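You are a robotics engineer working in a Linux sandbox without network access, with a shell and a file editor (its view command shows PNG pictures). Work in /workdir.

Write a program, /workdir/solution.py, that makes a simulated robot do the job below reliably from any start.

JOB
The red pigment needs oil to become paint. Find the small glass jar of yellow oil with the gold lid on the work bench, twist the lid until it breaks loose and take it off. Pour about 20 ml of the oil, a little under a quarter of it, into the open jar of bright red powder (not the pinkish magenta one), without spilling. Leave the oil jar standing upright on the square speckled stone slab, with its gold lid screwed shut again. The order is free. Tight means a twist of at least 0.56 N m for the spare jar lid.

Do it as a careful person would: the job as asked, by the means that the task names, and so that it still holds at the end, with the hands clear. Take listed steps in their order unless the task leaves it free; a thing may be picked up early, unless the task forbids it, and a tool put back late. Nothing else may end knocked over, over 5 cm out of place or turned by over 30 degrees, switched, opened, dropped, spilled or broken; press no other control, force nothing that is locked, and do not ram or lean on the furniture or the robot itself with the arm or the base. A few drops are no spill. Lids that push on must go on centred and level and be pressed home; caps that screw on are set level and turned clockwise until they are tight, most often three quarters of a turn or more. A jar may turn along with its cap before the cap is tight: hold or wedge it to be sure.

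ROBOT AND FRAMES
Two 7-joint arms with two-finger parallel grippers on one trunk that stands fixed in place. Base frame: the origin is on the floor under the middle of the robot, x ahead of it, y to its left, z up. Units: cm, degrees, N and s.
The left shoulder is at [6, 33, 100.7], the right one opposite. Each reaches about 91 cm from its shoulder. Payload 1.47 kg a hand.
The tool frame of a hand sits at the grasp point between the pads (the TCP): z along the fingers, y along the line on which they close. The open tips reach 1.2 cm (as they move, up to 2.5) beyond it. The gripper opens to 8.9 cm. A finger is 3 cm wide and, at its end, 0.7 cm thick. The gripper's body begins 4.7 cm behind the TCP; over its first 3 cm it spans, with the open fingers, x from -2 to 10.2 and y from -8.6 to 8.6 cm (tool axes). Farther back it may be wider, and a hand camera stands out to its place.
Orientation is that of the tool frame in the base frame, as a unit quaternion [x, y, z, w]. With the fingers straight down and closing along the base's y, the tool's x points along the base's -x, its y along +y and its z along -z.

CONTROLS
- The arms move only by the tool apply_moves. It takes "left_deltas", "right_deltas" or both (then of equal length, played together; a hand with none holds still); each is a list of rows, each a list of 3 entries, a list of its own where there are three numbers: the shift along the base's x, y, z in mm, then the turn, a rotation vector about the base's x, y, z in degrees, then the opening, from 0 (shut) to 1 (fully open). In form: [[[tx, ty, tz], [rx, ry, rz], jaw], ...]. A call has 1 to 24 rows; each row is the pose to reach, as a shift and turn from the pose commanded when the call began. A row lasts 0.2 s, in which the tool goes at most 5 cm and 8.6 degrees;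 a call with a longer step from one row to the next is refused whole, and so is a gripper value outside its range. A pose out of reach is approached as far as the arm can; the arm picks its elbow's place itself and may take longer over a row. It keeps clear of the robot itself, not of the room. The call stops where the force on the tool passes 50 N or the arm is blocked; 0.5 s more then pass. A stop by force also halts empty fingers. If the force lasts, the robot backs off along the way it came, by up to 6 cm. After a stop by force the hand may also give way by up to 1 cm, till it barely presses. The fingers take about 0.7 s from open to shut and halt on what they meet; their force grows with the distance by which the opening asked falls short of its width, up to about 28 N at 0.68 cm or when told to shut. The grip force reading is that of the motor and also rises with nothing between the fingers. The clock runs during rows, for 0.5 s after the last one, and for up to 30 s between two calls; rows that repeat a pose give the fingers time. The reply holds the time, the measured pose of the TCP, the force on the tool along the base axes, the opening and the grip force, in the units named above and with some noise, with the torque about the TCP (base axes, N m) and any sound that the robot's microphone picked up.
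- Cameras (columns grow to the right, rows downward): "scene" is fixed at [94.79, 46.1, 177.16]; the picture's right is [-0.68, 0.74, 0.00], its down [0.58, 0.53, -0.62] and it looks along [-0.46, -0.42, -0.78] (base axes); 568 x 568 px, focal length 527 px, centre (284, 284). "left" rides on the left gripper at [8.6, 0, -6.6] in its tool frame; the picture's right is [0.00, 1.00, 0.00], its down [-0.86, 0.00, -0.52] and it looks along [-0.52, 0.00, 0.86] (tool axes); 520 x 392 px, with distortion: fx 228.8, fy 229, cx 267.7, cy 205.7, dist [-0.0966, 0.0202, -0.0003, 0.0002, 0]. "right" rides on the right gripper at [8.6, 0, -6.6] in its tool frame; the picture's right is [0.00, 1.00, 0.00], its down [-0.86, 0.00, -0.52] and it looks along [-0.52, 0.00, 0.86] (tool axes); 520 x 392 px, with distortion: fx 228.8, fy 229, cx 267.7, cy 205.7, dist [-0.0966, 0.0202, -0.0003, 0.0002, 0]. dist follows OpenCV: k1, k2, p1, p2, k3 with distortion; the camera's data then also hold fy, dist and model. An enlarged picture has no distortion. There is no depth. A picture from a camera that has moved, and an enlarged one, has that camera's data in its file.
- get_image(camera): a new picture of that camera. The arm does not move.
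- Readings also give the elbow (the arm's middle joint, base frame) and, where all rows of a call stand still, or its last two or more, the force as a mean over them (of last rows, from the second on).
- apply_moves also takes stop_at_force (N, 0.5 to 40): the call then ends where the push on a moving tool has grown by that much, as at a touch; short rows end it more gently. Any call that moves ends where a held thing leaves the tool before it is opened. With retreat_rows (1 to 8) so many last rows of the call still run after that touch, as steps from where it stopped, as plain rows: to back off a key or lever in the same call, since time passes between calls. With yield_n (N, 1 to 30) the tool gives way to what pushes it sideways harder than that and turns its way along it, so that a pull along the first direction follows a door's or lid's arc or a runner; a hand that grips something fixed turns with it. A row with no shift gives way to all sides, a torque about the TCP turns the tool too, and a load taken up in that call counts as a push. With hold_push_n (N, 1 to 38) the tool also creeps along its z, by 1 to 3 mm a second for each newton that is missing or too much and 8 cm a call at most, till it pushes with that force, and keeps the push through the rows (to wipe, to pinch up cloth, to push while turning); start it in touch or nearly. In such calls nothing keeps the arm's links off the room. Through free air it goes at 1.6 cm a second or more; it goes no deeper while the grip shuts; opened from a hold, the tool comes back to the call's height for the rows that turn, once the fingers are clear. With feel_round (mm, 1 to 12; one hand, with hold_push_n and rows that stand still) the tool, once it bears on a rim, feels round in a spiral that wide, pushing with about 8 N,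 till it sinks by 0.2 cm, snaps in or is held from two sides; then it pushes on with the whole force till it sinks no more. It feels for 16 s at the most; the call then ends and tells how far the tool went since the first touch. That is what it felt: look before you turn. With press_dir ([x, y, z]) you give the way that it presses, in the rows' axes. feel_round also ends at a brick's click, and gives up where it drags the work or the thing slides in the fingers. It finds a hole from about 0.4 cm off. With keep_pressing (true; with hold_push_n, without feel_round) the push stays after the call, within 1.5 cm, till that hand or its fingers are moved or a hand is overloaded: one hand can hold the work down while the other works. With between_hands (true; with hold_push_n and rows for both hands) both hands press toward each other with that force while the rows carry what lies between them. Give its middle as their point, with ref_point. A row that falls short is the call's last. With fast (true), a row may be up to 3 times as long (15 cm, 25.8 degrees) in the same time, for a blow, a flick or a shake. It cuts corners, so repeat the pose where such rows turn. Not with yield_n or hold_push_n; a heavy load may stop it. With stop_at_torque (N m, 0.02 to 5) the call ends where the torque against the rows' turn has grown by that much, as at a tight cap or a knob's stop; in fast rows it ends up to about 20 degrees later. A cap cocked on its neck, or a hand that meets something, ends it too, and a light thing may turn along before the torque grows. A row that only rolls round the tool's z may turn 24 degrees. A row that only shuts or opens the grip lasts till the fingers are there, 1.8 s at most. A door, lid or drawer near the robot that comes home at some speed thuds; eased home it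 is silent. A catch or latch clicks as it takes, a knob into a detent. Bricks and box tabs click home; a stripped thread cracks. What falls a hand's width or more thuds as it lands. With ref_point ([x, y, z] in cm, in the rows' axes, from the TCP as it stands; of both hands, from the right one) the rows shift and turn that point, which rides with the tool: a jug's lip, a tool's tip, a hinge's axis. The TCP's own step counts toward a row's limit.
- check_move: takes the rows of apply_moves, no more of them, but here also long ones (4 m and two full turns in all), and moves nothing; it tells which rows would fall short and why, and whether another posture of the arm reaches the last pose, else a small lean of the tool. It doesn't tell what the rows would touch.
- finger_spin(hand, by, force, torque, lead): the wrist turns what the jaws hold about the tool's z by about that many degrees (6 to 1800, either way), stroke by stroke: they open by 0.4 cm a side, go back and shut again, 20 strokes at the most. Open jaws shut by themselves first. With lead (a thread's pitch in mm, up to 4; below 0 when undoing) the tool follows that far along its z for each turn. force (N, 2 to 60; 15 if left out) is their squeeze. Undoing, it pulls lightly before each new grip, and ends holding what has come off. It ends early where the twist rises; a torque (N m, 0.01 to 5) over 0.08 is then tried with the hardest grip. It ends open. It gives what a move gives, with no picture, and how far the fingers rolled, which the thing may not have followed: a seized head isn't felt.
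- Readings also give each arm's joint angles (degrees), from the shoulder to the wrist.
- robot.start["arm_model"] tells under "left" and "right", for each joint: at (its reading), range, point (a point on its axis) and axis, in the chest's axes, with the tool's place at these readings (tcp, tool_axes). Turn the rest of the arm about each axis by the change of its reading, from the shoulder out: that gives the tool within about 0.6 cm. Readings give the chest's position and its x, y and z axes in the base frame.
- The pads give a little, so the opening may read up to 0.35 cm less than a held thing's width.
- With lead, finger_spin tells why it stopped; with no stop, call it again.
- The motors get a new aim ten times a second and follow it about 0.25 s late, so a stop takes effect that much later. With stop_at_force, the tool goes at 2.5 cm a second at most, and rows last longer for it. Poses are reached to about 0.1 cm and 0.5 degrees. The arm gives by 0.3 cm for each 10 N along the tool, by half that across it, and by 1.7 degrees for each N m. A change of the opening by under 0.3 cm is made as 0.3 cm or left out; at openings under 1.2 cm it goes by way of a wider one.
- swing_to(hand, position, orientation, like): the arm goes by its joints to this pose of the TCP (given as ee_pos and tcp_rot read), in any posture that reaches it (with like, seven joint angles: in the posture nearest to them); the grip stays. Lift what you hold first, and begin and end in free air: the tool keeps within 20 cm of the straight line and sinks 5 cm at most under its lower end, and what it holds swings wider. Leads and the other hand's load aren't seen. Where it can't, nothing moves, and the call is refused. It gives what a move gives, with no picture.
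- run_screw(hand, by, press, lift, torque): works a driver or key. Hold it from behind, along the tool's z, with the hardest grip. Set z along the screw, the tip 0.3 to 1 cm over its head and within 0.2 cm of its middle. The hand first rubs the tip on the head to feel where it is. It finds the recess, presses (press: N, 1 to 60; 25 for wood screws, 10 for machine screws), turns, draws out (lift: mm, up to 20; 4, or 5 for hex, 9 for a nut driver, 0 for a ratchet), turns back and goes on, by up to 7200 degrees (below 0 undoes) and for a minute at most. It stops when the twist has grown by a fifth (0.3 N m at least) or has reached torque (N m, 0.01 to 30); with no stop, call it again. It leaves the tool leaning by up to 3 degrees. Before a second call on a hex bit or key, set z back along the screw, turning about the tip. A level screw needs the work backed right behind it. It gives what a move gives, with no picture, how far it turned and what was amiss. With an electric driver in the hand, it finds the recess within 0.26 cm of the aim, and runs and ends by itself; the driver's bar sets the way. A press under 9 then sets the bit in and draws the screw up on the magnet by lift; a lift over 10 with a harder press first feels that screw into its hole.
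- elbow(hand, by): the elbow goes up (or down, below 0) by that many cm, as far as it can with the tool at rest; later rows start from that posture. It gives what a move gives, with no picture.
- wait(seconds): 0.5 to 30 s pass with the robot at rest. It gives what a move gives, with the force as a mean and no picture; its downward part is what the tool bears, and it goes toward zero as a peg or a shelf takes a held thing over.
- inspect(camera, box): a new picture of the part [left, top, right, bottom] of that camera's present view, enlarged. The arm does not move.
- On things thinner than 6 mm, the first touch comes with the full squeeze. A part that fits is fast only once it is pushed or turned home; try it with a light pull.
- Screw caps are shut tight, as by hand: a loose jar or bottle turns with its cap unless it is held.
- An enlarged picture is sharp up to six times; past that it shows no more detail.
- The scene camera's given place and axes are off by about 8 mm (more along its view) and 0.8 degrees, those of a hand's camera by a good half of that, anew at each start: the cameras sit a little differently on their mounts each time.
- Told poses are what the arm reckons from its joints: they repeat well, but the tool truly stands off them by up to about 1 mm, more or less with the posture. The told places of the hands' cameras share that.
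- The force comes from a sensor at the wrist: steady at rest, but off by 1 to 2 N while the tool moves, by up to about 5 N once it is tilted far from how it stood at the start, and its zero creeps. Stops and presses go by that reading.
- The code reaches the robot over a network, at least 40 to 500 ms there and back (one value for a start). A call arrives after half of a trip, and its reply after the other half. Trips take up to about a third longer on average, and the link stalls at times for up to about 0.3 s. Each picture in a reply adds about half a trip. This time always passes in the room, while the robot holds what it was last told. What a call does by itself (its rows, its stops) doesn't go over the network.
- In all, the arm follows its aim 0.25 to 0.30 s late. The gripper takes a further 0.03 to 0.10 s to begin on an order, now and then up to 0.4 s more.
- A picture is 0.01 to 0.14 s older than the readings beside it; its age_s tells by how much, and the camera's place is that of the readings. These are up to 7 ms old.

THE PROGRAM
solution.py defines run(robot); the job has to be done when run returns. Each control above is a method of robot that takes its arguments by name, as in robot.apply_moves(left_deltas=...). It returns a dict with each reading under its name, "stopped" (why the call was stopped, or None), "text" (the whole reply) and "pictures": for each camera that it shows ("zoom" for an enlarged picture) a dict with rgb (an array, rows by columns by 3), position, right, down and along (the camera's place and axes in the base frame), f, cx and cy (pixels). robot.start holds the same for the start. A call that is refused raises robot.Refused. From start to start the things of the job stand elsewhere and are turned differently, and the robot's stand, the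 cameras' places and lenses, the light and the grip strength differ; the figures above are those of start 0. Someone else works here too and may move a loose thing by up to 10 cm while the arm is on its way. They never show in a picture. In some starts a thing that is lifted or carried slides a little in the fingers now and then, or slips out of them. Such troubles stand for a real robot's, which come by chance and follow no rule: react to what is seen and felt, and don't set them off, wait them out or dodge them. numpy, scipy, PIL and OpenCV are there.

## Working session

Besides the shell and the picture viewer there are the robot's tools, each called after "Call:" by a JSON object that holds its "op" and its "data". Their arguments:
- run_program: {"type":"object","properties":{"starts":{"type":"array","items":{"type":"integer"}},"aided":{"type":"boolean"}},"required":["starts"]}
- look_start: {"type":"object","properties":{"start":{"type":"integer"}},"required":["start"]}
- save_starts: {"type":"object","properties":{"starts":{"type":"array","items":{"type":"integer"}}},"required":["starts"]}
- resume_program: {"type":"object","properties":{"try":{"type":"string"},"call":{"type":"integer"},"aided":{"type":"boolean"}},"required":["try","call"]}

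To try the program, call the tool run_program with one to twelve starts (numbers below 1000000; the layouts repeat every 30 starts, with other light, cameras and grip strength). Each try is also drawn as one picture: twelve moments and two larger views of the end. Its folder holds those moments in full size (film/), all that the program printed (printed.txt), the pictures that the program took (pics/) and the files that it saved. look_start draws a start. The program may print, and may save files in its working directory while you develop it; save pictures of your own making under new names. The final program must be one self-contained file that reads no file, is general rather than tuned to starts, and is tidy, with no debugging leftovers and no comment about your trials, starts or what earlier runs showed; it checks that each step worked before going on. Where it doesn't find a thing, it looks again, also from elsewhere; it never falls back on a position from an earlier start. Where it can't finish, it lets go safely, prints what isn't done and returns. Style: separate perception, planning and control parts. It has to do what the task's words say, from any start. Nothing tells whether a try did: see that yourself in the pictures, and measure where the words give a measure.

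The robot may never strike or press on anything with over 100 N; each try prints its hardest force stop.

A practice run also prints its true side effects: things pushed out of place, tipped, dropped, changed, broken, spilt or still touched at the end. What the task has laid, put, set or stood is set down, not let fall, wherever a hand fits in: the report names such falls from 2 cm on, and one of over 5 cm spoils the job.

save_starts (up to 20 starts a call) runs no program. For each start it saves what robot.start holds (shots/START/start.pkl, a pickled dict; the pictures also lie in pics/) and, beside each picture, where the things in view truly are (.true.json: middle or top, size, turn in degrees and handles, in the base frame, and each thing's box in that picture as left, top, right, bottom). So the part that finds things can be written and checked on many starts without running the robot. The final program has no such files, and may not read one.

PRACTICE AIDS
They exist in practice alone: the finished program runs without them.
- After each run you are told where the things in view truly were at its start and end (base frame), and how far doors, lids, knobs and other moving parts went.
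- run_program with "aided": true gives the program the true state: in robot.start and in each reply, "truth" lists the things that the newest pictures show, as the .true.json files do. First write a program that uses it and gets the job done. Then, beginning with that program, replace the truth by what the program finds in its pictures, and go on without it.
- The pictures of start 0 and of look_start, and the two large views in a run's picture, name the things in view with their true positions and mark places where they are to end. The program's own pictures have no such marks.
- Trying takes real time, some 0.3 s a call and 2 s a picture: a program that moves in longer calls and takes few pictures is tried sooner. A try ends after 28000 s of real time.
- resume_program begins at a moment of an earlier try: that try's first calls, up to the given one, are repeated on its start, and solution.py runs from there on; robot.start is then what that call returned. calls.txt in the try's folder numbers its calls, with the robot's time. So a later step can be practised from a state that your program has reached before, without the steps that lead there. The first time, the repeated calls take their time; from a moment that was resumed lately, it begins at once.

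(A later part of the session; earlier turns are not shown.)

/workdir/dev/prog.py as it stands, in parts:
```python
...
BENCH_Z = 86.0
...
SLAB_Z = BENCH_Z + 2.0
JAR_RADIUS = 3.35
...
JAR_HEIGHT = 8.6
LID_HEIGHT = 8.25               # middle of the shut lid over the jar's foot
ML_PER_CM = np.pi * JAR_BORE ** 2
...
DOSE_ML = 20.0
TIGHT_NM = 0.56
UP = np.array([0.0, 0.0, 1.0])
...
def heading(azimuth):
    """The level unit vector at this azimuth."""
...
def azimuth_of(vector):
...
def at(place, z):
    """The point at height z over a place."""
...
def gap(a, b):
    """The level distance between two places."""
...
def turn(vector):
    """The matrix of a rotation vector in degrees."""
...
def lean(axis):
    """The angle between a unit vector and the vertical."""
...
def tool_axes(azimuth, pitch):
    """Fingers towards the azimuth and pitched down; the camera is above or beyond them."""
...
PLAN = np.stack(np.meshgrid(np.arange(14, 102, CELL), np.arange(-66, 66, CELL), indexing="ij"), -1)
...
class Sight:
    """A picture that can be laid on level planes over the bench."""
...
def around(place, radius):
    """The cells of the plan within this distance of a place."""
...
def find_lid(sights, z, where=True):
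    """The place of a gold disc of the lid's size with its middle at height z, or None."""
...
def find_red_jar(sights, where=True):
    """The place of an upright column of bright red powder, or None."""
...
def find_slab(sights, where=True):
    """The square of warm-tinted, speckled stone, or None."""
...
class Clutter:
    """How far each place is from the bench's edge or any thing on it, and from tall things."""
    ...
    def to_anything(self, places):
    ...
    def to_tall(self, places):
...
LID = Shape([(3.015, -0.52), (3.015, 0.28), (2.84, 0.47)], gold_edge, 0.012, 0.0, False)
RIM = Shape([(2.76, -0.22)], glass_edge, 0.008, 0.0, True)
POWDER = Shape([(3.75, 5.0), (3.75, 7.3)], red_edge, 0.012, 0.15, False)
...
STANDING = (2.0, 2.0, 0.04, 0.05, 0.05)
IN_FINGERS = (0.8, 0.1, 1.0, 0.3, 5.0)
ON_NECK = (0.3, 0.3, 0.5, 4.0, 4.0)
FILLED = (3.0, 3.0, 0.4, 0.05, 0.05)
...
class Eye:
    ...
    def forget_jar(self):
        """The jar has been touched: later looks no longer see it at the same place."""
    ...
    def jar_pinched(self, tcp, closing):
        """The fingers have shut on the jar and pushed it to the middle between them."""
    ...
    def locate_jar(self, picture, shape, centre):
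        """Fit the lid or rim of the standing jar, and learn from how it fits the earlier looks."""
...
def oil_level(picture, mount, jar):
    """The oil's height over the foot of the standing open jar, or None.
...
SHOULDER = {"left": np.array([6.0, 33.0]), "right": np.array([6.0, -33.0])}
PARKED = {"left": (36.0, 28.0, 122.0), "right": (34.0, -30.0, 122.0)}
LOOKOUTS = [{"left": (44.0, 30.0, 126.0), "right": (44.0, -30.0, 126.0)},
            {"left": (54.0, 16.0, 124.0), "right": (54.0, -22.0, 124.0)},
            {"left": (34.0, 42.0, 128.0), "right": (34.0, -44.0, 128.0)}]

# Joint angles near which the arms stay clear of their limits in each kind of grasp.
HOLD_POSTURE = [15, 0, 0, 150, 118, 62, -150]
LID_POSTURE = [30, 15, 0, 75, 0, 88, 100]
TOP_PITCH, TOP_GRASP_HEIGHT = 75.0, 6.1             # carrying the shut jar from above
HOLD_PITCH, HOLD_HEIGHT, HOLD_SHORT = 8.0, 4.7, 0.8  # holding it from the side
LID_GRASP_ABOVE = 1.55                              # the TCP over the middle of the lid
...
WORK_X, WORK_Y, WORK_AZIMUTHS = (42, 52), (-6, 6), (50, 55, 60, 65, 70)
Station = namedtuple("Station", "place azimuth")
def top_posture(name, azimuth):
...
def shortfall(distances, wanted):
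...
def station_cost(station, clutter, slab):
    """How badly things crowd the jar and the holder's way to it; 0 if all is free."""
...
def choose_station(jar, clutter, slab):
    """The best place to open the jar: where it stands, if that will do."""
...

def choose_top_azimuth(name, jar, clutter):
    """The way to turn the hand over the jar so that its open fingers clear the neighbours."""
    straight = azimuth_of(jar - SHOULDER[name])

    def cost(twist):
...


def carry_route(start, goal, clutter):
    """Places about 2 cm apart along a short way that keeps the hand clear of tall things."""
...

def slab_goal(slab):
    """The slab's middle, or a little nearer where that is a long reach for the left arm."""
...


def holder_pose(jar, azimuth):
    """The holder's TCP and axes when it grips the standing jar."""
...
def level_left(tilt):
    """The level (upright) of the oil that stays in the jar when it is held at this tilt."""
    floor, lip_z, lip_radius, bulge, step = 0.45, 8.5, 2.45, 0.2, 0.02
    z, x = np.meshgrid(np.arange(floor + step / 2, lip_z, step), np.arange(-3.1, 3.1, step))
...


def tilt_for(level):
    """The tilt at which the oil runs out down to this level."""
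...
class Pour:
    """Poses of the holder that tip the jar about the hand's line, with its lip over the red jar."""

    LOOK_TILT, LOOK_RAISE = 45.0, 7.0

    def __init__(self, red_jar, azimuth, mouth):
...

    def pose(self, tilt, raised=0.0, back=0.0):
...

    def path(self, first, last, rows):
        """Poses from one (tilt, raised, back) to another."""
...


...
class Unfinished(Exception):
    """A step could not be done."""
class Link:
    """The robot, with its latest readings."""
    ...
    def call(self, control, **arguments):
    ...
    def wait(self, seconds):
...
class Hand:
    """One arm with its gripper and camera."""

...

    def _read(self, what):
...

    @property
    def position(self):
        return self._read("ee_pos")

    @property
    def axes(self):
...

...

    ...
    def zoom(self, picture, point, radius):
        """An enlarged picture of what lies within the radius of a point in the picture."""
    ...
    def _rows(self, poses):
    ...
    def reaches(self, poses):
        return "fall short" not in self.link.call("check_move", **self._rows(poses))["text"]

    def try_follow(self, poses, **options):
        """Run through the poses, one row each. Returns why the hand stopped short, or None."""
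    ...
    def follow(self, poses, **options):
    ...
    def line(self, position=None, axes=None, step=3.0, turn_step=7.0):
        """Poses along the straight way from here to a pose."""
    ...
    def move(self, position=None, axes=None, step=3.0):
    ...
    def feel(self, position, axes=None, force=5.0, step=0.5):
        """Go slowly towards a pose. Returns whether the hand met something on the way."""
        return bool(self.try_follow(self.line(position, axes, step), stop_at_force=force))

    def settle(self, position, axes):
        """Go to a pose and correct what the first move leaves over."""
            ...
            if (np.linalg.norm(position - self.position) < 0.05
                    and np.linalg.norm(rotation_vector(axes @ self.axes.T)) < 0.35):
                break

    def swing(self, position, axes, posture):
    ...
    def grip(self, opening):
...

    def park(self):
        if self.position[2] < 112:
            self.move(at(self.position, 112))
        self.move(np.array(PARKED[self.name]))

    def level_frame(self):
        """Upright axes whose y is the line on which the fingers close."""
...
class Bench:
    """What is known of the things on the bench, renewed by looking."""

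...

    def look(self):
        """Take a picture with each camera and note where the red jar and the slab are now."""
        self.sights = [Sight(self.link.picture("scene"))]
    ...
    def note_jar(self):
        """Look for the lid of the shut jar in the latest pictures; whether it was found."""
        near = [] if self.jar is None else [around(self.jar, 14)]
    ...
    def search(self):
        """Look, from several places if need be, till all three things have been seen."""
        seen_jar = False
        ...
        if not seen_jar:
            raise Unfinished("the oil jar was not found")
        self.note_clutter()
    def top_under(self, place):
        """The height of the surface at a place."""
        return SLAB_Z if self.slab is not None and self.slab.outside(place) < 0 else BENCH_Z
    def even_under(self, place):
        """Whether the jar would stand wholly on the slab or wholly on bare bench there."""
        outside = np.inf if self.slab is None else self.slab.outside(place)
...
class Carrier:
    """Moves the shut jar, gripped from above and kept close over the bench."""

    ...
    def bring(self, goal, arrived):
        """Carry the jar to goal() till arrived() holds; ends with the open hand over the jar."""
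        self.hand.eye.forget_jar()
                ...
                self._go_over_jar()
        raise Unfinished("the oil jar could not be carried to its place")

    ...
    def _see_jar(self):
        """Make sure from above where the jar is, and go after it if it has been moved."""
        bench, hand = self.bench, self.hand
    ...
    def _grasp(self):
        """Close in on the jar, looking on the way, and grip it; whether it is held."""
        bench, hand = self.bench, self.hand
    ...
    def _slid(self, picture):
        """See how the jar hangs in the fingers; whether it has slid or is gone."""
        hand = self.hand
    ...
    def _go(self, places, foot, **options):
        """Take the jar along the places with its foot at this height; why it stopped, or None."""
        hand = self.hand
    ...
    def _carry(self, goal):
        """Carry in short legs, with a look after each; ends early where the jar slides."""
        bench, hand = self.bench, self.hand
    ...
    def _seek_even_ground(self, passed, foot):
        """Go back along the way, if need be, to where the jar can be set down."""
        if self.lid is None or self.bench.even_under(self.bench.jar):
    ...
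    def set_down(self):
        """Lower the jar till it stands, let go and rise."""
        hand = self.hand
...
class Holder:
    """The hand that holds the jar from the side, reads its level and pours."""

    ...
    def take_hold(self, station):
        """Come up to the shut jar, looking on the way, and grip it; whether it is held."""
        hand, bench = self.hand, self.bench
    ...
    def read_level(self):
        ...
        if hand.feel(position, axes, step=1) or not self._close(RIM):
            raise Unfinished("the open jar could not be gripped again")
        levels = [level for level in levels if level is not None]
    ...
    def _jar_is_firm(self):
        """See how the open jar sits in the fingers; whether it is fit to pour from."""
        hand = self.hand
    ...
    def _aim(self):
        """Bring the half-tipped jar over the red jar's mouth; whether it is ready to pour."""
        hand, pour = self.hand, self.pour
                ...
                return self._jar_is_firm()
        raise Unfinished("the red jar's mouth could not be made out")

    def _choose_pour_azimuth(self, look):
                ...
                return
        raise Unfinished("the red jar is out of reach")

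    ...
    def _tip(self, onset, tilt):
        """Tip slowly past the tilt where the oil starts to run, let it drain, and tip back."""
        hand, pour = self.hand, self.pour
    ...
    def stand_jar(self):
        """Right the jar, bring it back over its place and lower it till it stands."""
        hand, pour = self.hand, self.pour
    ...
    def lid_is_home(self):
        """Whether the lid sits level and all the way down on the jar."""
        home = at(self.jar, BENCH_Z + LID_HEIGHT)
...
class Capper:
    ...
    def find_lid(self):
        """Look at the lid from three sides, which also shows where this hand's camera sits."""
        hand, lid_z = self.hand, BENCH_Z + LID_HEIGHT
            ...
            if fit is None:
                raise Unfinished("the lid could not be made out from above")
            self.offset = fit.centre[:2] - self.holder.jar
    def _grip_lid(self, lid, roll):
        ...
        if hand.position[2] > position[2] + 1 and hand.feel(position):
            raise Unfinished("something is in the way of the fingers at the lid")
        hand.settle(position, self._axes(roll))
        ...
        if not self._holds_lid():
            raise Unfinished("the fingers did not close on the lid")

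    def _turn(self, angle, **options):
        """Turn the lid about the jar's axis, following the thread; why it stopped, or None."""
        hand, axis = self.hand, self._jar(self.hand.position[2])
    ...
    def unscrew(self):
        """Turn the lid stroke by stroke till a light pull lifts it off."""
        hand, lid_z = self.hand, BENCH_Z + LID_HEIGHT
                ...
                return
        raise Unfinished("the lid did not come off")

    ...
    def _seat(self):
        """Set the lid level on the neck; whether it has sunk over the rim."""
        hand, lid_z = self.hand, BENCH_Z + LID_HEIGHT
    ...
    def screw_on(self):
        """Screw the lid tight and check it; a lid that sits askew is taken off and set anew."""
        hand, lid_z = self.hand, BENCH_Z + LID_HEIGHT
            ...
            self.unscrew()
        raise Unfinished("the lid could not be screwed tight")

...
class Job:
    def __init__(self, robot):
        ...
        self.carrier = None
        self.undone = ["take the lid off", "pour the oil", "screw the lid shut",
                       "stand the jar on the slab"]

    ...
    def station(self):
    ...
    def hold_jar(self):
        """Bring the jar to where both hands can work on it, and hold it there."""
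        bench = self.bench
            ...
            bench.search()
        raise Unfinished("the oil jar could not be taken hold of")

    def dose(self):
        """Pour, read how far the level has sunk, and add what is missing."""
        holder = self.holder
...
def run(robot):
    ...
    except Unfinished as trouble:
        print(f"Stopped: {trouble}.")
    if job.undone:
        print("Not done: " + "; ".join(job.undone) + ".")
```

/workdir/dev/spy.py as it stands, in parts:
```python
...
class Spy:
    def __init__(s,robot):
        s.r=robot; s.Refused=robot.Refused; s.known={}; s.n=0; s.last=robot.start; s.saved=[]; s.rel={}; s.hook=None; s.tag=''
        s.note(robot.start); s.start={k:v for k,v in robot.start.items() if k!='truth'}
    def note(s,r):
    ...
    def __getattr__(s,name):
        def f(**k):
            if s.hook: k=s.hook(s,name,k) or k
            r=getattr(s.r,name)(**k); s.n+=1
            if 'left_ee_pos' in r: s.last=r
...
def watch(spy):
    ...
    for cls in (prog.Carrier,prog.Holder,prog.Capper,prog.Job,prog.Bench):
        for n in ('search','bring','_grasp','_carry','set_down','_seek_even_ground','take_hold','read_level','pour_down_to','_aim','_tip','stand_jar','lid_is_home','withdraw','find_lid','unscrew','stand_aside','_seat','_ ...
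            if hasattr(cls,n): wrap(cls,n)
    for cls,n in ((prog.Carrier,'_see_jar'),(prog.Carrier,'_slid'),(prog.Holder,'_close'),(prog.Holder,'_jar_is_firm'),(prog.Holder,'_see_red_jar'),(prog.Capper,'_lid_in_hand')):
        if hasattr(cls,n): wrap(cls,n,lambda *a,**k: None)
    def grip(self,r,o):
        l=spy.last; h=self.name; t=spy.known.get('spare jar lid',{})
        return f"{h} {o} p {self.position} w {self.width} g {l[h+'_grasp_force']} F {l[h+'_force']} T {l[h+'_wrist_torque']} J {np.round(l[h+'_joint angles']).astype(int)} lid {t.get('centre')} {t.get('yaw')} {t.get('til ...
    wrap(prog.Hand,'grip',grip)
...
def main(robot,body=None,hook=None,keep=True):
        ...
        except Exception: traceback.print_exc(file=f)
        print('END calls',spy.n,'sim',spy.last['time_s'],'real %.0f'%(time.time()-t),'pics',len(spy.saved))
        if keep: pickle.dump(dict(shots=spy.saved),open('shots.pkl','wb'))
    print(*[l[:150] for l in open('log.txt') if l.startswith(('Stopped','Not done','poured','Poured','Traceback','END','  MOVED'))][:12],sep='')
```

```bash
cd /workdir; python3 - <<'E'
import re
def sub(path, old, new):
    s=open(path).read(); assert s.count(old)==1,(path,old,s.count(old)); open(path,'w').write(s.replace(old,new))
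P='src/d_plan.py'
sub(P,'''PARKED = {"left": (36.0, 28.0, 122.0), "right": (34.0, -30.0, 122.0)}
LOOKOUTS = [{"left": (44.0, 30.0, 126.0), "right": (44.0, -30.0, 126.0)},
            {"left": (54.0, 16.0, 124.0), "right": (54.0, -22.0, 124.0)},
            {"left": (34.0, 42.0, 128.0), "right": (34.0, -44.0, 128.0)}]
''','''PARKED = {"left": (42.0, 30.0, 122.0), "right": (42.0, -32.0, 122.0)}
LOOKOUTS = [PARKED,
            {"left": (56.0, 16.0, 124.0), "right": (56.0, -20.0, 124.0)},
            {"left": (40.0, 44.0, 128.0), "right": (40.0, -46.0, 128.0)}]
''')
sub(P,'2.45, 0.2, 0.02','2.45, 0.11, 0.02')
sub(P,'''def slab_goal(slab):''','''def choose_lid_place(jar, azimuth, clutter, slab):
    """A bare spot for the lid, on the side of the jar that the holder does not need."""
    places = [jar + distance * heading(azimuth + side)[:2]
              for distance in range(18, 33, 2) for side in range(0, 61, 6)]

    def cost(place):
        way = np.linspace(jar, place + (place - jar) / gap(place, jar) * 5, 12)
        crowding = shortfall(clutter.to_anything(place), 7) + shortfall(clutter.to_tall(way).min(), 11)
        if slab is not None:
            crowding += shortfall(slab.outside(place), 8)
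        return 2 * crowding + gap(place, jar) + 2 * max(12 - place[1], 0, 36 - place[0])
    return min(places, key=cost)


def slab_goal(slab):''')
P='src/e_hand.py'
sub(P,'''        return "fall short" not in self.link.call("check_move", **self._rows(poses))["text"]''',
'''        return "fall short" not in self.link.call("check_move", **self._rows(poses))["text"]''')
sub(P,'''    def park(self):
        if self.position[2] < 112:
            self.move(at(self.position, 112))
        self.move(np.array(PARKED[self.name]))
''','''    def park(self, places=PARKED):
        """Go high up, out of the other hand's way, with the camera looking down."""
        place = np.array(places[self.name])
        if self.position[2] < 112:
            self.try_follow(self.line(at(self.position, 113)))
        if np.linalg.norm(place - self.position) > 1:
            self.swing(place, tool_axes(0, 55), top_posture(self.name, 0))
''')
sub(P,'''< 0.05
''','''< 0.06
''')
sub(P,'< 0.35):','< 0.4):')
E
cat > src/f_job.py <<'E'
# ======================================================================================
# Control: what stands where
# ======================================================================================

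class Bench:
    """What is known of the things on the bench, renewed by looking."""

    def __init__(self, link, hands):
        self.link, self.hands = link, hands
        self.jar = self.red_jar = self.slab = self.clutter = None
        self.sights = []
        self._not_the_jar = np.zeros(PLAN.shape[:2], bool)

    def scene(self):
        return Sight(self.link.picture("scene"))

    def look(self):
        """Take a picture with each camera and note where the red jar and the slab are now."""
        self.sights = [self.scene()] + [Sight(hand.look(), hand.eye.mount) for hand in self.hands]
        self.note_slab(self.sights)
        self.note_red_jar(self.sights)

    def note_red_jar(self, sights):
        near = [] if self.red_jar is None else [around(self.red_jar, 14)]
        for where in near + [True]:
            red_jar = find_red_jar(sights, where)
            if red_jar is not None:
                self.red_jar = red_jar
                return

    def note_slab(self, sights):
        slab = find_slab(sights, True if self.slab is None else around(self.slab.centre, 14))
        if slab is not None:
            self.slab = slab

    def note_jar(self):
        """Look for the lid of the shut jar in the latest pictures; whether it was found."""
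        near = [] if self.jar is None else [around(self.jar, 14)]
        for where in near + [True]:
            for foot in (BENCH_Z, SLAB_Z):
                jar = find_lid(self.sights, foot + LID_HEIGHT, where & ~self._not_the_jar)
                if jar is not None:
                    self.jar = jar
                    return True
        return False

    def rule_out(self, place):
        self._not_the_jar |= around(place, 2.5)

    def note_clutter(self):
        self.clutter = Clutter(self.sights, self.jar, self.red_jar)

    def search(self):
        """Look, from several places if need be, till all three things have been seen."""
        seen_jar = False
        for lookout in [None] + LOOKOUTS:
            if lookout:
                for hand in self.hands:
                    hand.park(lookout)
            self.look()
            seen_jar = self.note_jar() or seen_jar
            if seen_jar and self.red_jar is not None and self.slab is not None:
                break
        if not seen_jar:
            raise Unfinished("the oil jar was not found")
        self.note_clutter()

    def top_under(self, place):
        """The height of the surface at a place."""
        return SLAB_Z if self.slab is not None and self.slab.outside(place) < 0 else BENCH_Z

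    def even_under(self, place):
        """Whether the jar would stand wholly on the slab or wholly on bare bench there."""
        outside = np.inf if self.slab is None else self.slab.outside(place)
        if outside < 0:
            return outside < -JAR_RADIUS - 1
        return min(outside - 1, self.clutter.to_anything(place)[0]) > JAR_RADIUS + 0.5


# ======================================================================================
# Control: carrying the shut jar
# ======================================================================================

class Carrier:
    """Moves the shut jar, gripped from above and kept close over the bench."""

    def __init__(self, hand, bench):
        self.hand, self.bench = hand, bench
        self.lid = None         # the lid's middle in the tool frame while the jar is held

    def bring(self, goal, arrived):
        """Carry the jar to goal() till arrived() holds; ends with the open hand over the jar."""
        self.hand.eye.forget_jar()
        self._go_over_jar(swing=True)
        for _ in range(8):
            if not self._see_jar():
                self.hand.park()
                self.bench.search()
                self._go_over_jar(swing=True)
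            elif arrived():
                return
            elif self._grasp():
                self._carry(goal)
                self._set_down()
                self._go_over_jar()
        raise Unfinished("the oil jar could not be carried to its place")

    def let_go(self):
        if self.lid is not None:
            self._set_down()

    def _axes(self):
        azimuth = choose_top_azimuth(self.hand.name, self.bench.jar, self.bench.clutter)
        return azimuth, tool_axes(azimuth, TOP_PITCH)

    def _go_over_jar(self, swing=False):
        azimuth, axes = self._axes()
        over = at(self.bench.jar, BENCH_Z + 26)
        if swing:
            self.hand.swing(over, axes, top_posture(self.hand.name, azimuth))
        else:
            self.hand.move(over, axes)

    def _see_jar(self):
        """Make sure from above where the jar is, and go after it if it has been moved."""
        bench, hand = self.bench, self.hand
        for _ in range(3):
            expected = bench.jar
            bench.look()
            if not bench.note_jar():
                return False
            bench.note_clutter()
            if gap(bench.jar, expected) > 5:
                self._go_over_jar()
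                continue
            picture = hand.look()
            lid = at(bench.jar, bench.top_under(bench.jar) + LID_HEIGHT)
            loose = hand.eye.fit(picture, LID, lid, spread=ANY_HEIGHT, reach=2)
            if loose.support < 0.5 or abs(loose.centre[2] - lid[2]) > 3:
                bench.rule_out(bench.jar)
                return False
            return self._locate(picture)
        return False

    def _locate(self, picture):
        bench = self.bench
        lid = at(bench.jar, bench.top_under(bench.jar) + LID_HEIGHT)
        fit = self.hand.eye.locate_jar(picture, LID, lid)
        if fit:
            bench.jar = fit.centre[:2]
        return fit is not None

    def _grasp(self):
        """Close in on the jar, looking on the way, and grip it; whether it is held."""
        bench, hand = self.bench, self.hand
        axes = self._axes()[1]
        foot = bench.top_under(bench.jar)
        for twist, height in ((35, 17.0), (0, 12.0)):
            expected = bench.jar
            hand.move(at(expected, foot + height), turn(UP * twist) @ axes)
            if not self._locate(hand.look()) or gap(bench.jar, expected) > 1.5:
                self._go_over_jar()
                return False
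        hand.move(at(bench.jar, foot + 12))
        if not hand.feel(at(bench.jar, foot + TOP_GRASP_HEIGHT), axes, step=1):
            hand.grip(0)
            if hand.holds(JAR_RADIUS):
                hand.eye.jar_pinched(hand.position, hand.axes[:, 1])
                self._locate(hand.look())
                self.lid = hand.axes.T @ (at(bench.jar, foot + LID_HEIGHT) - hand.position)
                return True
            hand.grip(1)
        hand.rise(8)
        self._go_over_jar()
        return False

    def _lid_in_base(self):
        return self.hand.position + self.hand.axes @ self.lid

    def _slid(self, picture):
        """See how the jar hangs in the fingers; whether it has slid or is gone."""
        hand = self.hand
        if hand.width < 5:
            self.lid = None
            return True
        expected = self._lid_in_base()
        fits = [hand.eye.fit(picture, LID, expected - drop * UP, hand.level_frame(), IN_FINGERS)
                for drop in (0, 1.5, 3)]
        fit = max(fits, key=lambda fit: fit.support)
        if fit.support < 0.35:
            return True
        if expected[2] - fit.centre[2] < 0.6 and lean(fit.axis) < 10:
            return False
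        self.lid = hand.axes.T @ (fit.centre - hand.position)
        return True

    def _go(self, places, foot, **options):
        """Take the jar along the places with its foot at this height; why it stopped, or None."""
        hand = self.hand
        axes, poses = hand.axes, []
        outwards = azimuth_of(hand.position[:2] - SHOULDER[hand.name])
        for place in places:
            turned = turn(UP * (azimuth_of(place - SHOULDER[hand.name]) - outwards)) @ axes
            poses.append((at(place, foot + LID_HEIGHT) - turned @ self.lid, turned))
        return hand.try_follow(poses, **options)

    def _carry(self, goal):
        """Carry in short legs, with a look after each; ends early where the jar slides."""
        bench, hand = self.bench, self.hand
        passed, target, route = [bench.jar], None, []
        for _ in range(30):
            if target is None or gap(goal(), target) > 3:
                target = goal()
                route = carry_route(passed[-1], target, bench.clutter)
            if not len(route):
                return
            leg, route = route[:5], route[5:]
            by_slab = bench.slab is not None and bench.slab.outside([passed[-1], *leg]).min() < 7
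            foot = SLAB_Z + 1.3 if by_slab else BENCH_Z + 1.8
            rise = foot + LID_HEIGHT - self._lid_in_base()[2]
            stopped = abs(rise) > 0.4 and hand.try_follow(hand.line(hand.position + rise * UP, step=1))
            stopped = stopped or self._go(leg, foot, **({"stop_at_force": 6} if by_slab else {}))
            picture = hand.look()
            bench.jar = hand.position[:2]
            if self._slid(picture) or stopped:
                self._seek_even_ground(passed, foot)
                return
            passed += list(leg)
            if by_slab:
                bench.note_slab([Sight(picture, hand.eye.mount), bench.scene()])

    def _seek_even_ground(self, passed, foot):
        """Go back along the way, if need be, to where the jar can be set down."""
        if self.lid is None or self.bench.even_under(self.bench.jar):
            return
        place = next((place for place in passed[::-1] if self.bench.even_under(place)), passed[0])
        self.hand.feel(self.hand.position + (foot + LID_HEIGHT - self._lid_in_base()[2]) * UP)
        here = self._lid_in_base()[:2]
        self._go(np.linspace(here, place, int(gap(here, place) / 2) + 2), foot, stop_at_force=8)

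    def _set_down(self):
        """Lower the jar till it stands, let go and rise."""
        hand = self.hand
        if self.lid is not None:
            lid = self._lid_in_base()
            self.bench.jar = lid[:2]
            down = lid[2] - LID_HEIGHT - BENCH_Z + 1
            hand.feel(hand.position - down * UP, force=3, step=0.25)
        self.lid = None
        hand.grip(1)
        hand.eye.forget_jar()
        hand.rise(10)


# ======================================================================================
# Control: holding the jar and pouring
# ======================================================================================

class Holder:
    """The hand that holds the jar from the side, reads its level and pours."""

    def __init__(self, hand, bench):
        self.hand, self.bench = hand, bench
        self.azimuth = None
        self.jar = None         # where the jar stands, as this hand sees it
        self.mouth = None       # the middle of the jar's mouth in the tool frame
        self.engaged = False    # whether the fingers are round the jar
        self.pour = None        # the plan of the pour while the jar is aloft

    def take_hold(self, station):
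        """Come up to the shut jar, looking on the way, and grip it; whether it is held."""
        hand, bench = self.hand, self.bench
        self.azimuth, self.jar = station.azimuth, bench.jar
        ahead = heading(self.azimuth)
        position, axes = holder_pose(self.jar, self.azimuth)
        hand.swing(position - 12 * ahead + 15 * UP, axes, HOLD_POSTURE)
        crowding = station_cost(station, bench.clutter, bench.slab)
        bench.look()
        bench.note_clutter()
        if not self._locate(LID) or station_cost(station, bench.clutter, bench.slab) > crowding + 9:
            return False
        self.engaged = True
        for short in (12, 6, 0):
            position = holder_pose(self.jar, self.azimuth)[0] - short * ahead
            if hand.feel(position, axes, force=6, step=1.5) or not self._locate(LID):
                break
        else:
            if self._close(LID):
                return True
        self.let_go()
        return False

    def let_go(self):
        """Stand the jar on the bench, open the fingers and draw back."""
        if self.pour:
            self._stand_jar()
        if self.engaged:
            self.engaged = False
            self.hand.grip(1)
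            self.hand.move(self.hand.position - 10 * heading(self.azimuth) + UP)
            self.hand.rise(18)

    def _locate(self, shape, picture=None):
        height = LID_HEIGHT if shape is LID else JAR_HEIGHT
        fit = self.hand.eye.locate_jar(picture or self.hand.look(), shape,
                                       at(self.jar, BENCH_Z + height))
        if fit is None or gap(fit.centre, self.jar) > 2:
            return False
        self.jar = fit.centre[:2]
        return True

    def _close(self, shape):
        hand = self.hand
        hand.settle(*holder_pose(self.jar, self.azimuth))
        hand.grip(0)
        if not hand.holds(JAR_RADIUS):
            return False
        hand.eye.jar_pinched(hand.position, hand.axes[:, 1])
        if not self._locate(shape, None if shape is LID else self._rim_picture()):
            return False
        self.mouth = hand.axes.T @ (at(self.jar, BENCH_Z + JAR_HEIGHT) - hand.position)
        return True

    def _rim_picture(self):
        return self.hand.zoom(self.hand.look(), at(self.jar, BENCH_Z + JAR_HEIGHT - 0.7), 3.3)

    def regrip(self):
        """Let the open jar stand free, look into it and grip it anew; the oil's level, or None."""
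        hand, levels = self.hand, []
        hand.grip(1)
        hand.eye.forget_jar()
        for raised in (0, 3, 5, 4, 6.5):
            position, axes = holder_pose(self.jar, self.azimuth)
            hand.move(at(hand.position, position[2] + raised), axes)
            picture = self._rim_picture()
            if self._locate(RIM, picture) and raised:
                level = oil_level(picture, hand.eye.mount, self.jar)
                levels += [] if level is None else [level]
            if len(levels) > 1 and np.ptp(levels[-2:]) < 0.08:
                break
        position, axes = holder_pose(self.jar, self.azimuth)
        hand.move(at(position, hand.position[2]))
        if hand.feel(position, axes, step=1) or not self._close(RIM):
            raise Unfinished("the open jar could not be gripped again")
        return float(np.median(levels)) if levels else None

    def lid_on_neck(self):
        """The fit of a lid that lies or is screwed on the held jar, or None."""
        fit = self.hand.eye.fit(self.hand.look(), LID, at(self.jar, BENCH_Z + LID_HEIGHT),
                                spread=ON_NECK)
        return fit if fit.support > 0.5 else None

    def pour_at(self, onset, tilt):
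        """Pour at a tilt and stand the jar back on the bench. Returns the tilt that was reached.

        It comes back without pouring, and returns None, if the jar slides in the fingers.
        """
        reached = None
        self.pour = Pour(self.bench.red_jar, self.azimuth, self.mouth)
        try:
            self.hand.try_follow(self.hand.line(self.hand.position + 2 * UP, step=0.7))
            if self._jar_is_firm():
                self.hand.move(at(self.hand.position, BENCH_Z + 22), step=2.5)
                if self._aim():
                    reached = self._tip(onset, tilt)
        finally:
            self._stand_jar()
        return reached

    def _jar_is_firm(self):
        """See how the open jar sits in the fingers; whether it is fit to pour from."""
        hand = self.hand
        if not hand.holds(JAR_RADIUS):
            return False
        frame = hand.axes @ tool_axes(0, HOLD_PITCH).T
        expected = hand.position + hand.axes @ self.mouth
        fit = hand.eye.fit(hand.look(), RIM, expected, frame, IN_FINGERS, reach=1.2)
        if fit.support < 0.4 or np.linalg.norm(fit.centre - expected) > 1.2:
            return False
        self.pour.mouth = hand.axes.T @ (fit.centre - hand.position)
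        return True

    def _aim(self):
        """Bring the half-tipped jar over the red jar's mouth; whether it is ready to pour."""
        hand, pour = self.hand, self.pour
        self._choose_pour_azimuth()
        hand.move(*pour.pose(*pour.UPRIGHT), step=2.5)
        hand.follow(pour.path(pour.UPRIGHT, pour.LOOK, 8))
        for sidestep in (0, 0, 0, 8, -8, 0, 0):
            hand.move(pour.pose(*pour.LOOK)[0] + sidestep * heading(pour.azimuth + 90))
            red_jar = self._see_red_jar(14, 0.45)
            if red_jar is None:
                self.bench.note_red_jar([self.bench.scene()])
                pour.red_jar = self.bench.red_jar
                continue
            moved, pour.red_jar = gap(red_jar, pour.red_jar), red_jar
            self.bench.red_jar = red_jar
            if moved > 2.5 or sidestep:
                continue
            hand.move(*pour.pose(*pour.READY))
            red_jar = self._see_red_jar(5, 0.2)
            if red_jar is not None and gap(red_jar, pour.red_jar) < 2:
                return self._jar_is_firm()
        raise Unfinished("the red jar's mouth could not be made out")

    def _choose_pour_azimuth(self):
        pour = self.pour
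        for twist in (0, -15, 15, -30, 30, -45):
            pour.azimuth = self.azimuth + twist
            if self.hand.reaches([pour.pose(*pour.UPRIGHT), pour.pose(*pour.LOOK), pour.pose(60),
                                  pour.pose(80)]):
                return
        raise Unfinished("the red jar is out of reach")

    def _see_red_jar(self, radius, support):
        picture, eye = self.hand.look(), self.hand.eye
        rough = find_red_jar([Sight(picture, eye.mount)], around(self.pour.red_jar, radius))
        if rough is None:
            return None
        fit = eye.fit(picture, POWDER, at(rough, BENCH_Z), spread=FILLED, reach=2.5)
        return fit.centre[:2] if fit.support > support else None

    def _tilt(self):
        return lean(self.hand.axes @ tool_axes(0, HOLD_PITCH).T @ UP)

    def _tip(self, onset, tilt):
        """Tip slowly past the tilt where the oil starts to run, let it drain, and tip back."""
        hand, pour = self.hand, self.pour
        brink = min(onset, tilt) - 4
        hand.follow(pour.path(pour.READY, (brink, 0, 0), 8))
        hand.follow(pour.path((brink, 0, 0), (tilt - 1.2, 0, 0), int(tilt - brink) + 1))
        for _ in range(8):
            if tilt - self._tilt() < 0.15:
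                break
            hand.follow([pour.pose(min(tilt, self._tilt() + 0.5))])
        hand.link.wait(6)
        reached = self._tilt()
        hand.follow(pour.path((tilt, 0, 0), (45, 1, 0), 6))
        hand.link.wait(1.5)
        return reached

    def _stand_jar(self):
        """Right the jar, bring it back over its place and lower it till it stands."""
        hand, pour = self.hand, self.pour
        position, axes = holder_pose(self.jar, self.azimuth)
        if self._tilt() > 10:
            hand.move(at(hand.position, max(hand.position[2], pour.pose(*pour.UPRIGHT)[0][2])))
            hand.move(axes=tool_axes(pour.azimuth, HOLD_PITCH))
        if gap(hand.position, position) > 1:
            hand.move(at(position, hand.position[2]), axes, step=2.5)
        if hand.position[2] > position[2] + 5:
            hand.move(position + 4.5 * UP, axes, step=2.5)
        hand.feel(position - 0.3 * UP, axes, force=3, step=0.25)
        self.pour = None


# ======================================================================================
# Control: the lid
# ======================================================================================

class Capper:
    """The hand that unscrews the lid of the held jar, lays it aside and screws it on again."""

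    SWING = 45.0            # degrees to either side; more would bring it to the holder's camera
    THREAD_PITCH = 1.35
    LOOSE_OPENING = 0.84
    TORQUE = TIGHT_NM + 0.2

    def __init__(self, hand, holder, bench):
        self.hand, self.holder, self.bench = hand, holder, bench
        self.offset = np.zeros(2)   # the jar's place for this hand less that for the holder
        self.bias = None            # what a fit of the lid between the fingers is off by
        self.lid = None             # the middle of the lid where it was last laid down
        self.carrying = False

    def take_off(self):
        self._survey()
        self._unscrew()
        for _ in range(4):
            if self._lay_lid_down():
                return
            self._pick_up_lid()
        raise Unfinished("the lid could not be laid aside")

    def screw_on(self):
        """Screw the lid tight and check it; a lid that sits askew is taken off and set anew."""
        for _ in range(4):
            self._pick_up_lid()
            if self._seat():
                tight = self._tighten()
                self.let_go()
                if tight and self._lid_is_home():
                    return
                self._unscrew()
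            if self._lay_lid_down():
                self.holder.regrip()
        raise Unfinished("the lid could not be screwed tight")

    def let_go(self):
        """Lay a loose lid down, open the fingers and rise."""
        hand = self.hand
        if self.carrying:
            self._lay_lid_down()
        if hand.opening < 1:
            hand.grip(1)
            hand.rise(4)
            hand.move(at(hand.position, BENCH_Z + 20), self._axes(0))

    def _jar(self, height):
        """The point on the jar's axis at this height over the middle of the shut lid."""
        return at(self.holder.jar + self.offset, BENCH_Z + LID_HEIGHT + height)

    def _axes(self, roll):
        return tool_axes(self.holder.azimuth + roll, 90)

    def _axes_beside_jar(self, place):
        """Fingers down, with the bulk of the hand turned away from the jar."""
        return tool_axes(np.clip(azimuth_of(place[:2] - self.holder.jar), -30, 120), 90)

    def _survey(self):
        """Look at the lid from three sides, which also shows where this hand's camera sits."""
        hand = self.hand
        hand.eye.forget_jar()
        hand.swing(self._jar(14), self._axes(0), LID_POSTURE)
        for roll, height in ((0, 14), (self.SWING, 7), (-self.SWING, 5)):
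            hand.move(self._jar(height), self._axes(roll))
            fit = hand.eye.locate_jar(hand.look(), LID, self._jar(0))
            if fit is None:
                raise Unfinished("the lid could not be made out from above")
            self.offset = fit.centre[:2] - self.holder.jar

    def _grip_lid(self, lid, axes):
        hand, position = self.hand, lid + LID_GRASP_ABOVE * UP
        if hand.opening != self.LOOSE_OPENING:
            hand.grip(self.LOOSE_OPENING)
        hand.move(at(position, max(hand.position[2], position[2])), axes)
        if hand.position[2] > position[2] + 1 and hand.feel(position):
            raise Unfinished("something is in the way of the fingers at the lid")
        hand.settle(position, axes)
        hand.grip(0)
        if not hand.holds(LID_RADIUS):
            raise Unfinished("the fingers did not close on the lid")

    def _lid_in_hand(self):
        """The fit of the lid between the fingers, or None."""
        hand = self.hand
        if not hand.holds(LID_RADIUS):
            return None
        expected = hand.position - LID_GRASP_ABOVE * UP
        fit = hand.eye.fit(hand.look(), LID, expected, hand.level_frame(), IN_FINGERS, reach=1.2)
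        return fit if fit.support > 0.5 else None

    def _turn(self, angle, **options):
        """Turn the lid about the jar's axis, following the thread; why it stopped, or None."""
        hand = self.hand
        axis = at(self._jar(0), hand.position[2])
        poses = [(axis + turn(UP * a) @ (hand.position - axis) + UP * self.THREAD_PITCH * a / 360,
                  turn(UP * a) @ hand.axes) for a in np.linspace(0, angle, int(abs(angle) / 4))[1:]]
        return hand.try_follow(poses, **options)

    def _unscrew(self):
        """Turn the lid stroke by stroke till a light pull lifts it off."""
        hand = self.hand
        for stroke in range(8):
            self._grip_lid(self._jar(0.2 if stroke else 0), self._axes(-self.SWING))
            if self.bias is None:
                fit = self._lid_in_hand()
                self.bias = hand.axes.T @ (fit.centre - self._jar(0)) if fit else np.zeros(3)
            if self._turn(self.SWING + 20) or stroke == 0:
                continue
            if not hand.feel(hand.position + 1.5 * UP, force=4, step=0.15) or not hand.holds(LID_RADIUS):
                self.carrying = True
                return
        raise Unfinished("the lid did not come off")

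    def _carry_lid(self, position, axes):
        """Rise over the jar's top and go across; whether the lid is still in the fingers."""
        hand = self.hand
        for goal in ((at(hand.position, position[2]), None), (position, axes)):
            stopped = hand.holds(LID_RADIUS) and hand.try_follow(hand.line(*goal))
            if stopped and hand.holds(LID_RADIUS):
                raise Unfinished(f"the hand with the lid stopped short: {stopped}")
        self.carrying = hand.holds(LID_RADIUS)
        return self.carrying

    def _lay_lid_down(self):
        """Lay the lid on a bare spot and wait over it; whether it got there."""
        hand, bench = self.hand, self.bench
        place = choose_lid_place(self.holder.jar, self.holder.azimuth, bench.clutter, bench.slab)
        self.lid = None
        if not self._carry_lid(at(place, self._jar(5)[2]), self._axes_beside_jar(place)):
            return False
        lid = at(place, BENCH_Z + LID_HALF)
        hand.feel(lid + 5 * UP, step=1)
        hand.feel(lid + (LID_GRASP_ABOVE - 0.5) * UP, force=3, step=0.2)
        self.lid, self.carrying = hand.position - LID_GRASP_ABOVE * UP, False
        hand.grip(self.LOOSE_OPENING)
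        hand.rise(4)
        return True

    def _see_lid_lying(self, place):
        """The middle of a lid that lies near this place under the hand, or None."""
        expected = at(place, self.bench.top_under(place) + LID_HALF)
        fit = self.hand.eye.fit(self.hand.look(), LID, expected, spread=LYING, reach=1.5)
        return fit.centre if fit.support > 0.5 else None

    def _seek_lid(self):
        """Look for a lid that has slipped or been moved; its middle and the axes to grip it."""
        hand, bench = self.hand, self.bench
        hand.grip(self.LOOSE_OPENING)
        hand.move(at(hand.position, BENCH_Z + 26))
        fit = self.holder.lid_on_neck()
        if fit:
            return fit.centre + at(self.offset, 0), self._axes(0)
        where = around(hand.position, 30) & ~around(self.holder.jar, 5)
        for _ in range(3):
            sights = [bench.scene(), Sight(hand.look(), hand.eye.mount)]
            place = find_lid(sights, BENCH_Z + LID_HALF, where)
            if place is None:
                hand.move(self._jar(20) + 8 * heading(self.holder.azimuth), self._axes(0))
                continue
            axes = self._axes_beside_jar(place)
            hand.move(at(place, BENCH_Z + 14), axes)
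            lid = self._see_lid_lying(place)
            if lid is not None:
                return lid, axes
            where &= ~around(place, 3)
        raise Unfinished("the lid was not found again")

    def _pick_up_lid(self):
        lid = None if self.lid is None else self._see_lid_lying(self.lid)
        if lid is None:
            self._grip_lid(*self._seek_lid())
        else:
            self._grip_lid(lid, self._axes_beside_jar(lid))
        self.carrying = True

    def _seat(self):
        """Set the lid level on the neck; whether it has sunk over the rim."""
        hand, low_enough = self.hand, self._jar(0.55)[2]
        for _ in range(3):
            fit = self._carry_lid(self._jar(5), self._axes(self.SWING)) and self._lid_in_hand()
            if not fit:
                return False
            middle = hand.axes.T @ (fit.centre - hand.position) - self.bias
            axes = turn(np.degrees(np.cross(fit.axis, UP))) @ hand.axes
            hand.settle(self._jar(1.4) - axes @ middle, axes)
            hand.feel(hand.position - 1.6 * UP, force=4, step=0.12)
            if (hand.position + hand.axes @ middle)[2] > low_enough:
                hand.try_follow(hand.line() * 3, hold_push_n=6, feel_round=4)
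            if (hand.position + hand.axes @ middle)[2] < low_enough:
                self.carrying = False
                return True
        return False

    def _tighten(self):
        """Turn the lid clockwise stroke by stroke; whether the torque has been reached."""
        for _ in range(6):
            stopped = self._turn(-2 * self.SWING + 15, hold_push_n=5, stop_at_torque=self.TORQUE)
            if stopped and "torque" in stopped:
                return True
            self._grip_lid(self._jar(0.05), self._axes(self.SWING - 10))
        return False

    def _lid_is_home(self):
        """Whether the lid sits level and all the way down on the jar."""
        fit = self.holder.lid_on_neck()
        return bool(fit) and fit.centre[2] < self._jar(0.2)[2] and lean(fit.axis) < 3


# ======================================================================================
# The job
# ======================================================================================

class Job:
    def __init__(self, robot):
        link = Link(robot)
        self.left, self.right = Hand(link, "left"), Hand(link, "right")
        self.bench = Bench(link, (self.left, self.right))
        self.holder = Holder(self.right, self.bench)
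        self.capper = Capper(self.left, self.holder, self.bench)
        self.carriers = {hand: Carrier(hand, self.bench) for hand in (self.left, self.right)}
        self.undone = ["take the lid off", "pour the oil", "screw the lid shut",
                       "stand the jar on the slab"]

    def do(self):
        self.bench.search()
        self.hold_jar()
        self.capper.take_off()
        self.undone.remove("take the lid off")
        if attempt(self.dose):
            self.undone.remove("pour the oil")
        else:
            self.holder.regrip()
        self.capper.screw_on()
        self.undone.remove("screw the lid shut")
        self.put_on_slab()
        self.undone.remove("stand the jar on the slab")

    def let_go(self):
        """Set down whatever is still held and take the hands away from it."""
        for worker in (*self.carriers.values(), self.capper, self.holder):
            attempt(worker.let_go)

    def hold_jar(self):
        """Bring the jar to where both hands can work on it, and hold it there."""
        bench = self.bench
        for _ in range(4):
            goal = choose_station(bench.jar, bench.clutter, bench.slab).place
            if goal is not bench.jar:
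                near, other = (self.right, self.left) if bench.jar[1] < -3 else (self.left, self.right)
                other.park()
                self.carriers[near].bring(lambda: goal, lambda: gap(bench.jar, goal) < 1.5)
            self.left.park()
            if self.holder.take_hold(choose_side(bench.jar, bench.clutter, bench.slab)):
                return
            bench.search()
        raise Unfinished("the oil jar could not be taken hold of")

    def dose(self):
        """Pour, read how far the level has sunk, and add what is missing."""
        bench, holder = self.bench, self.holder
        first = level = holder.regrip()
        lag = 0.0           # how much higher the level stays than the tilt alone would have it
        for _ in range(5):
            bench.note_red_jar([bench.scene()])
            if level is None or bench.red_jar is None:
                raise Unfinished("the oil's level or the red jar could not be seen")
            target = first - (DOSE_ML - 0.3) / ML_PER_CM
            tilt = holder.pour_at(tilt_for(level - lag), tilt_for(target - lag))
            level = holder.regrip()
            if tilt is not None and level is not None:
                poured = (first - level) * ML_PER_CM
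                print(f"Poured {poured:.1f} ml of oil so far.")
                if poured > DOSE_ML - 2:
                    return
                lag = level - level_left(tilt)
        raise Unfinished("too little oil came out")

    def put_on_slab(self):
        bench = self.bench
        self.holder.let_go()
        self.right.move(self.right.position + [-3, -8, 6])
        bench.jar = self.holder.jar
        if bench.slab is None:
            bench.search()
        if bench.slab is None:
            raise Unfinished("the slab was not found")
        self.carriers[self.left].bring(lambda: slab_goal(bench.slab),
                                       lambda: bench.slab.outside(bench.jar) < -JAR_RADIUS - 2)


def attempt(step):
    """Run a step; whether it came to its end."""
    try:
        step()
    except Unfinished as trouble:
        print(f"Stopped: {trouble}.")
        return False
    return True


def run(robot):
    job = Job(robot)
    attempt(job.do)
    job.let_go()
    print("Not done: " + "; ".join(job.undone) + "." if job.undone else "All steps are done.")
E
python3 - <<'E'
def sub(path, old, new):
    s=open(path).read(); assert s.count(old)==1,(path,old,s.count(old)); open(path,'w').write(s.replace(old,new))
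sub('src/a_head.py','''LID_HEIGHT = 8.25  ''','''LID_RADIUS = 3.05
LID_HALF = 0.52                 # half of the lid's own height
LID_HEIGHT = 8.25  ''')
sub('src/c_fit.py','''IN_FINGERS =''','''ANY_HEIGHT = (2.0, 2.0, 6.0, 0.05, 0.05)
LYING = (2.0, 2.0, 0.1, 0.05, 0.05)
IN_FINGERS =''')
sub('src/d_plan.py','''    LOOK_TILT, LOOK_RAISE = 45.0, 7.0
''','''    # Stages on the way in, as arguments of pose(). At LOOK the camera sees the whole red jar.
    UPRIGHT, LOOK, READY = (0.0, 4.0, 6.0), (45.0, 8.0, 6.0), (45.0, 7.0, 0.0)
''')
sub('src/d_plan.py','''def choose_top_azimuth(''','''def choose_side(jar, clutter, slab):
    """The station for a jar that stays where it is."""
    return min((Station(jar, azimuth) for azimuth in WORK_AZIMUTHS),
               key=lambda station: station_cost(station, clutter, slab)
               + 0.1 * abs(station.azimuth - 63))


def choose_top_azimuth(''')
sub('src/e_hand.py','''    @property
    def twist(self):
        """The torque on the tool about the vertical."""
        return float(self._read("wrist_torque")[2])
''','''    def holds(self, radius):
        """Whether the fingers are shut on something of this radius."""
        return self.opening == 0 and abs(self.width - 2 * radius) < 0.45
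''')
s=open('dev/spy.py').read()
s=s.replace("""r=getattr(s.r,name)(**k); s.n+=1""","""t0=time.time(); r=getattr(s.r,name)(**k); s.n+=1; s.real[name]=s.real.get(name,0)+time.time()-t0""")
s=s.replace("s.tag=''\n","s.tag=''; s.real={}\n",1)
s=s.replace("'pics',len(spy.saved))","'pics',len(spy.saved),{k:round(v) for k,v in spy.real.items()})")
s=s.replace("for n in ('search','bring','_grasp','_carry','set_down','_seek_even_ground','take_hold','read_level','pour_down_to','_aim','_tip','stand_jar','lid_is_home','withdraw','find_lid','unscrew','stand_aside','_seat','_tighten','screw_on','_turn','fetch_lid','let_go'):",
"for n in ('search','bring','_grasp','_carry','_set_down','_seek_even_ground','take_hold','regrip','pour_at','_aim','_tip','_stand_jar','_lid_is_home','_survey','_unscrew','_lay_lid_down','_pick_up_lid','_seek_lid','_seat','_tighten','screw_on','_turn','let_go'):")
s=s.replace("(prog.Capper,'_lid_in_hand')","(prog.Capper,'_lid_in_hand'),(prog.Capper,'_see_lid_lying'),(prog.Holder,'lid_on_neck')")
s=s.replace("{t.get('yaw')} {t.get('tilt')}\"","{t.get('yaw')} {t.get('tilt')} jar {spy.T('spare jar')} {spy.known.get('spare jar',{}).get('yaw')}\"")
s=s.replace("'Poured','Traceback'","'Poured','All steps','Traceback'")
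open('dev/spy.py','w').write(s)
E
sh dev/build.sh; python3 -c "
import sys; sys.path.insert(0,'dev'); import prog"; python3 -m pyflakes dev/prog.py 2>&1 | head; cat solution.py
```

```text
python3.13: No module named pyflakes
import sys; sys.path.insert(0,'/workdir/dev')
import spy
def run(robot): spy.main(robot)
```

Call:
{"op": "run_program", "data": {"starts": [4,2], "aided": true}}

```text
start 4: the program ran to its end; ended at 258 s after 198 calls; force stops 0; side effects: none; picture: runs/015_start4/film.png
truly, at the start (base frame, cm): spare jar middle [43.0, -23.0, 90.3], turned -12.0 degrees; red pigment jar middle [63.2, -23.3, 91.7], turned -90.0 degrees; granite grinding slab middle [63.2, 28.2, 87.0], turned 174.0 degrees; spare jar lid middle [43.0, -23.0, 94.3], turned -12.0 degrees
truly, at the end (base frame, cm): spare jar middle [63.6, 27.3, 92.3], turned 45.0 degrees; red pigment jar middle [63.2, -23.3, 91.7], turned -90.0 degrees; granite grinding slab middle [63.2, 28.2, 87.0], turned 174.0 degrees; spare jar lid middle [63.6, 27.3, 96.3], turned 109.0 degrees; right hot plate heat dial middle [79.9, 17.5, 90.3], turned to 210.0 degrees (shut 210.0, open 0.0); left hot plate heat dial middle [79.9, 37.5, 90.3], turned to 210.0 degrees (shut 210.0, open 0.0); pigment spoon middle [60.0, 12.5, 86.7], turned 5.0 degrees; porcelain muller middle [53.5, 46.0, 91.1], turned -90.0 degrees; dish of linseed oil middle [64.5, 46.5, 87.5], turned -90.0 degrees; water bath pan middle [87.7, 33.1, 97.6], turned -140.0 degrees; open empty jar middle [75.5, 53.0, 90.3], turned -90.0 degrees; hot plate middle [92.5, 27.5, 90.2], turned -90.0 degrees; red-stained jar lid middle [59.7, -13.8, 86.5], turned 90.0 degrees; weighing dish middle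 [40.0, 44.0, 87.5], turned -90.0 degrees; violet pigment jar middle [67.0, -15.8, 91.7], turned -90.0 degrees; navy jar lid middle [63.4, -1.9, 86.5], turned -90.0 degrees
truly, parts that move: right hot plate heat dial turns from 210 (shut) to 0 (open) degrees: 210 at the start, 210 to 210 on the way, 210 at the end; left hot plate heat dial turns from 210 (shut) to 0 (open) degrees: 210 at the start, 210 to 210 on the way, 210 at the end
Poured 20.1 ml of oil so far.
  MOVED 165 214.0 dried dye root [70.6, -28.3, 95.1] [71.2, -28.8, 95.2]
  MOVED 166 214.0 dried dye root [71.2, -28.8, 95.2] [70.6, -28.3, 95.1]
  MOVED 166 214.0 dried dye root [70.6, -28.3, 95.1] [71.2, -28.8, 95.2]
  MOVED 167 217.4 dried dye root [71.2, -28.8, 95.2] [70.6, -28.3, 95.1]
All steps are done.
END calls 198 sim 256.4 real 900 pics 73 {'get_image': 93, 'swing_to': 44, 'apply_moves': 690, 'inspect': 13, 'check_move': 0, 'wait': 50}

start 2: the program ran to its end; ended at 298 s after 200 calls; force stops 0; side effects: none; picture: runs/015_start2/film.png
truly, at the start (base frame, cm): spare jar middle [46.6, -9.0, 90.3], turned -36.0 degrees; red pigment jar middle [73.2, -18.3, 91.7], turned -90.0 degrees; granite grinding slab middle [68.7, 34.3, 87.0], turned -173.0 degrees; spare jar lid middle [46.6, -9.0, 94.3], turned -36.0 degrees
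truly, at the end (base frame, cm): spare jar middle [70.1, 35.3, 92.3], turned 13.0 degrees; red pigment jar middle [73.2, -18.3, 91.7], turned -90.0 degrees; granite grinding slab middle [68.7, 34.3, 87.0], turned -173.0 degrees; spare jar lid middle [70.1, 35.3, 96.3], turned 79.0 degrees; porcelain muller middle [63.5, 51.0, 91.1], turned -90.0 degrees; dish of linseed oil middle [74.5, 51.5, 87.5], turned -90.0 degrees; left hot plate heat dial middle [89.9, 42.5, 90.3], turned to 210.0 degrees (shut 210.0, open 0.0); pigment spoon middle [70.0, 17.5, 86.7], turned 5.0 degrees; right hot plate heat dial middle [89.9, 22.5, 90.3], turned to 210.0 degrees (shut 210.0, open 0.0); weighing dish middle [50.0, 49.0, 87.5], turned -90.0 degrees; water bath pan middle [97.7, 38.0, 97.6], turned -140.0 degrees; open empty jar middle [85.5, 58.0, 90.3], turned -90.0 degrees; hot plate middle [102.5, 32.5, 90.2], turned -90.0 degrees; mug of ochre chips middle [73.0, 70.0, 90.0], turned 110.0 degrees; navy jar lid middle [73.4, 3.1, 86.5], turned -90.0 degrees; blue-stained jar lid middle [80.5, 2.4, 86.5], turned 90.0 degrees
truly, parts that move: right hot plate heat dial turns from 210 (shut) to 0 (open) degrees: 210 at the start, 210 to 210 on the way, 210 at the end; left hot plate heat dial turns from 210 (shut) to 0 (open) degrees: 210 at the start, 210 to 210 on the way, 210 at the end
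  MOVED 101 146.5 dried dye root [80.6, -23.3, 95.1] [81.2, -23.8, 95.2]
  MOVED 101 146.5 dried dye root [81.2, -23.8, 95.2] [81.4, -22.8, 95.1]
  MOVED 102 148.4 dried dye root [81.4, -22.8, 95.1] [80.2, -23.2, 95.1]
  MOVED 102 148.4 dried dye root [80.6, -23.3, 95.1] [81.4, -22.8, 95.1]
  MOVED 102 148.4 dried dye root [81.4, -22.8, 95.1] [81.2, -23.8, 95.2]
Poured 18.9 ml of oil so far.
All steps are done.
END calls 200 sim 295.6 real 932 pics 72 {'get_image': 121, 'swing_to': 45, 'apply_moves': 692, 'inspect': 18, 'check_move': 1, 'wait': 45}
```

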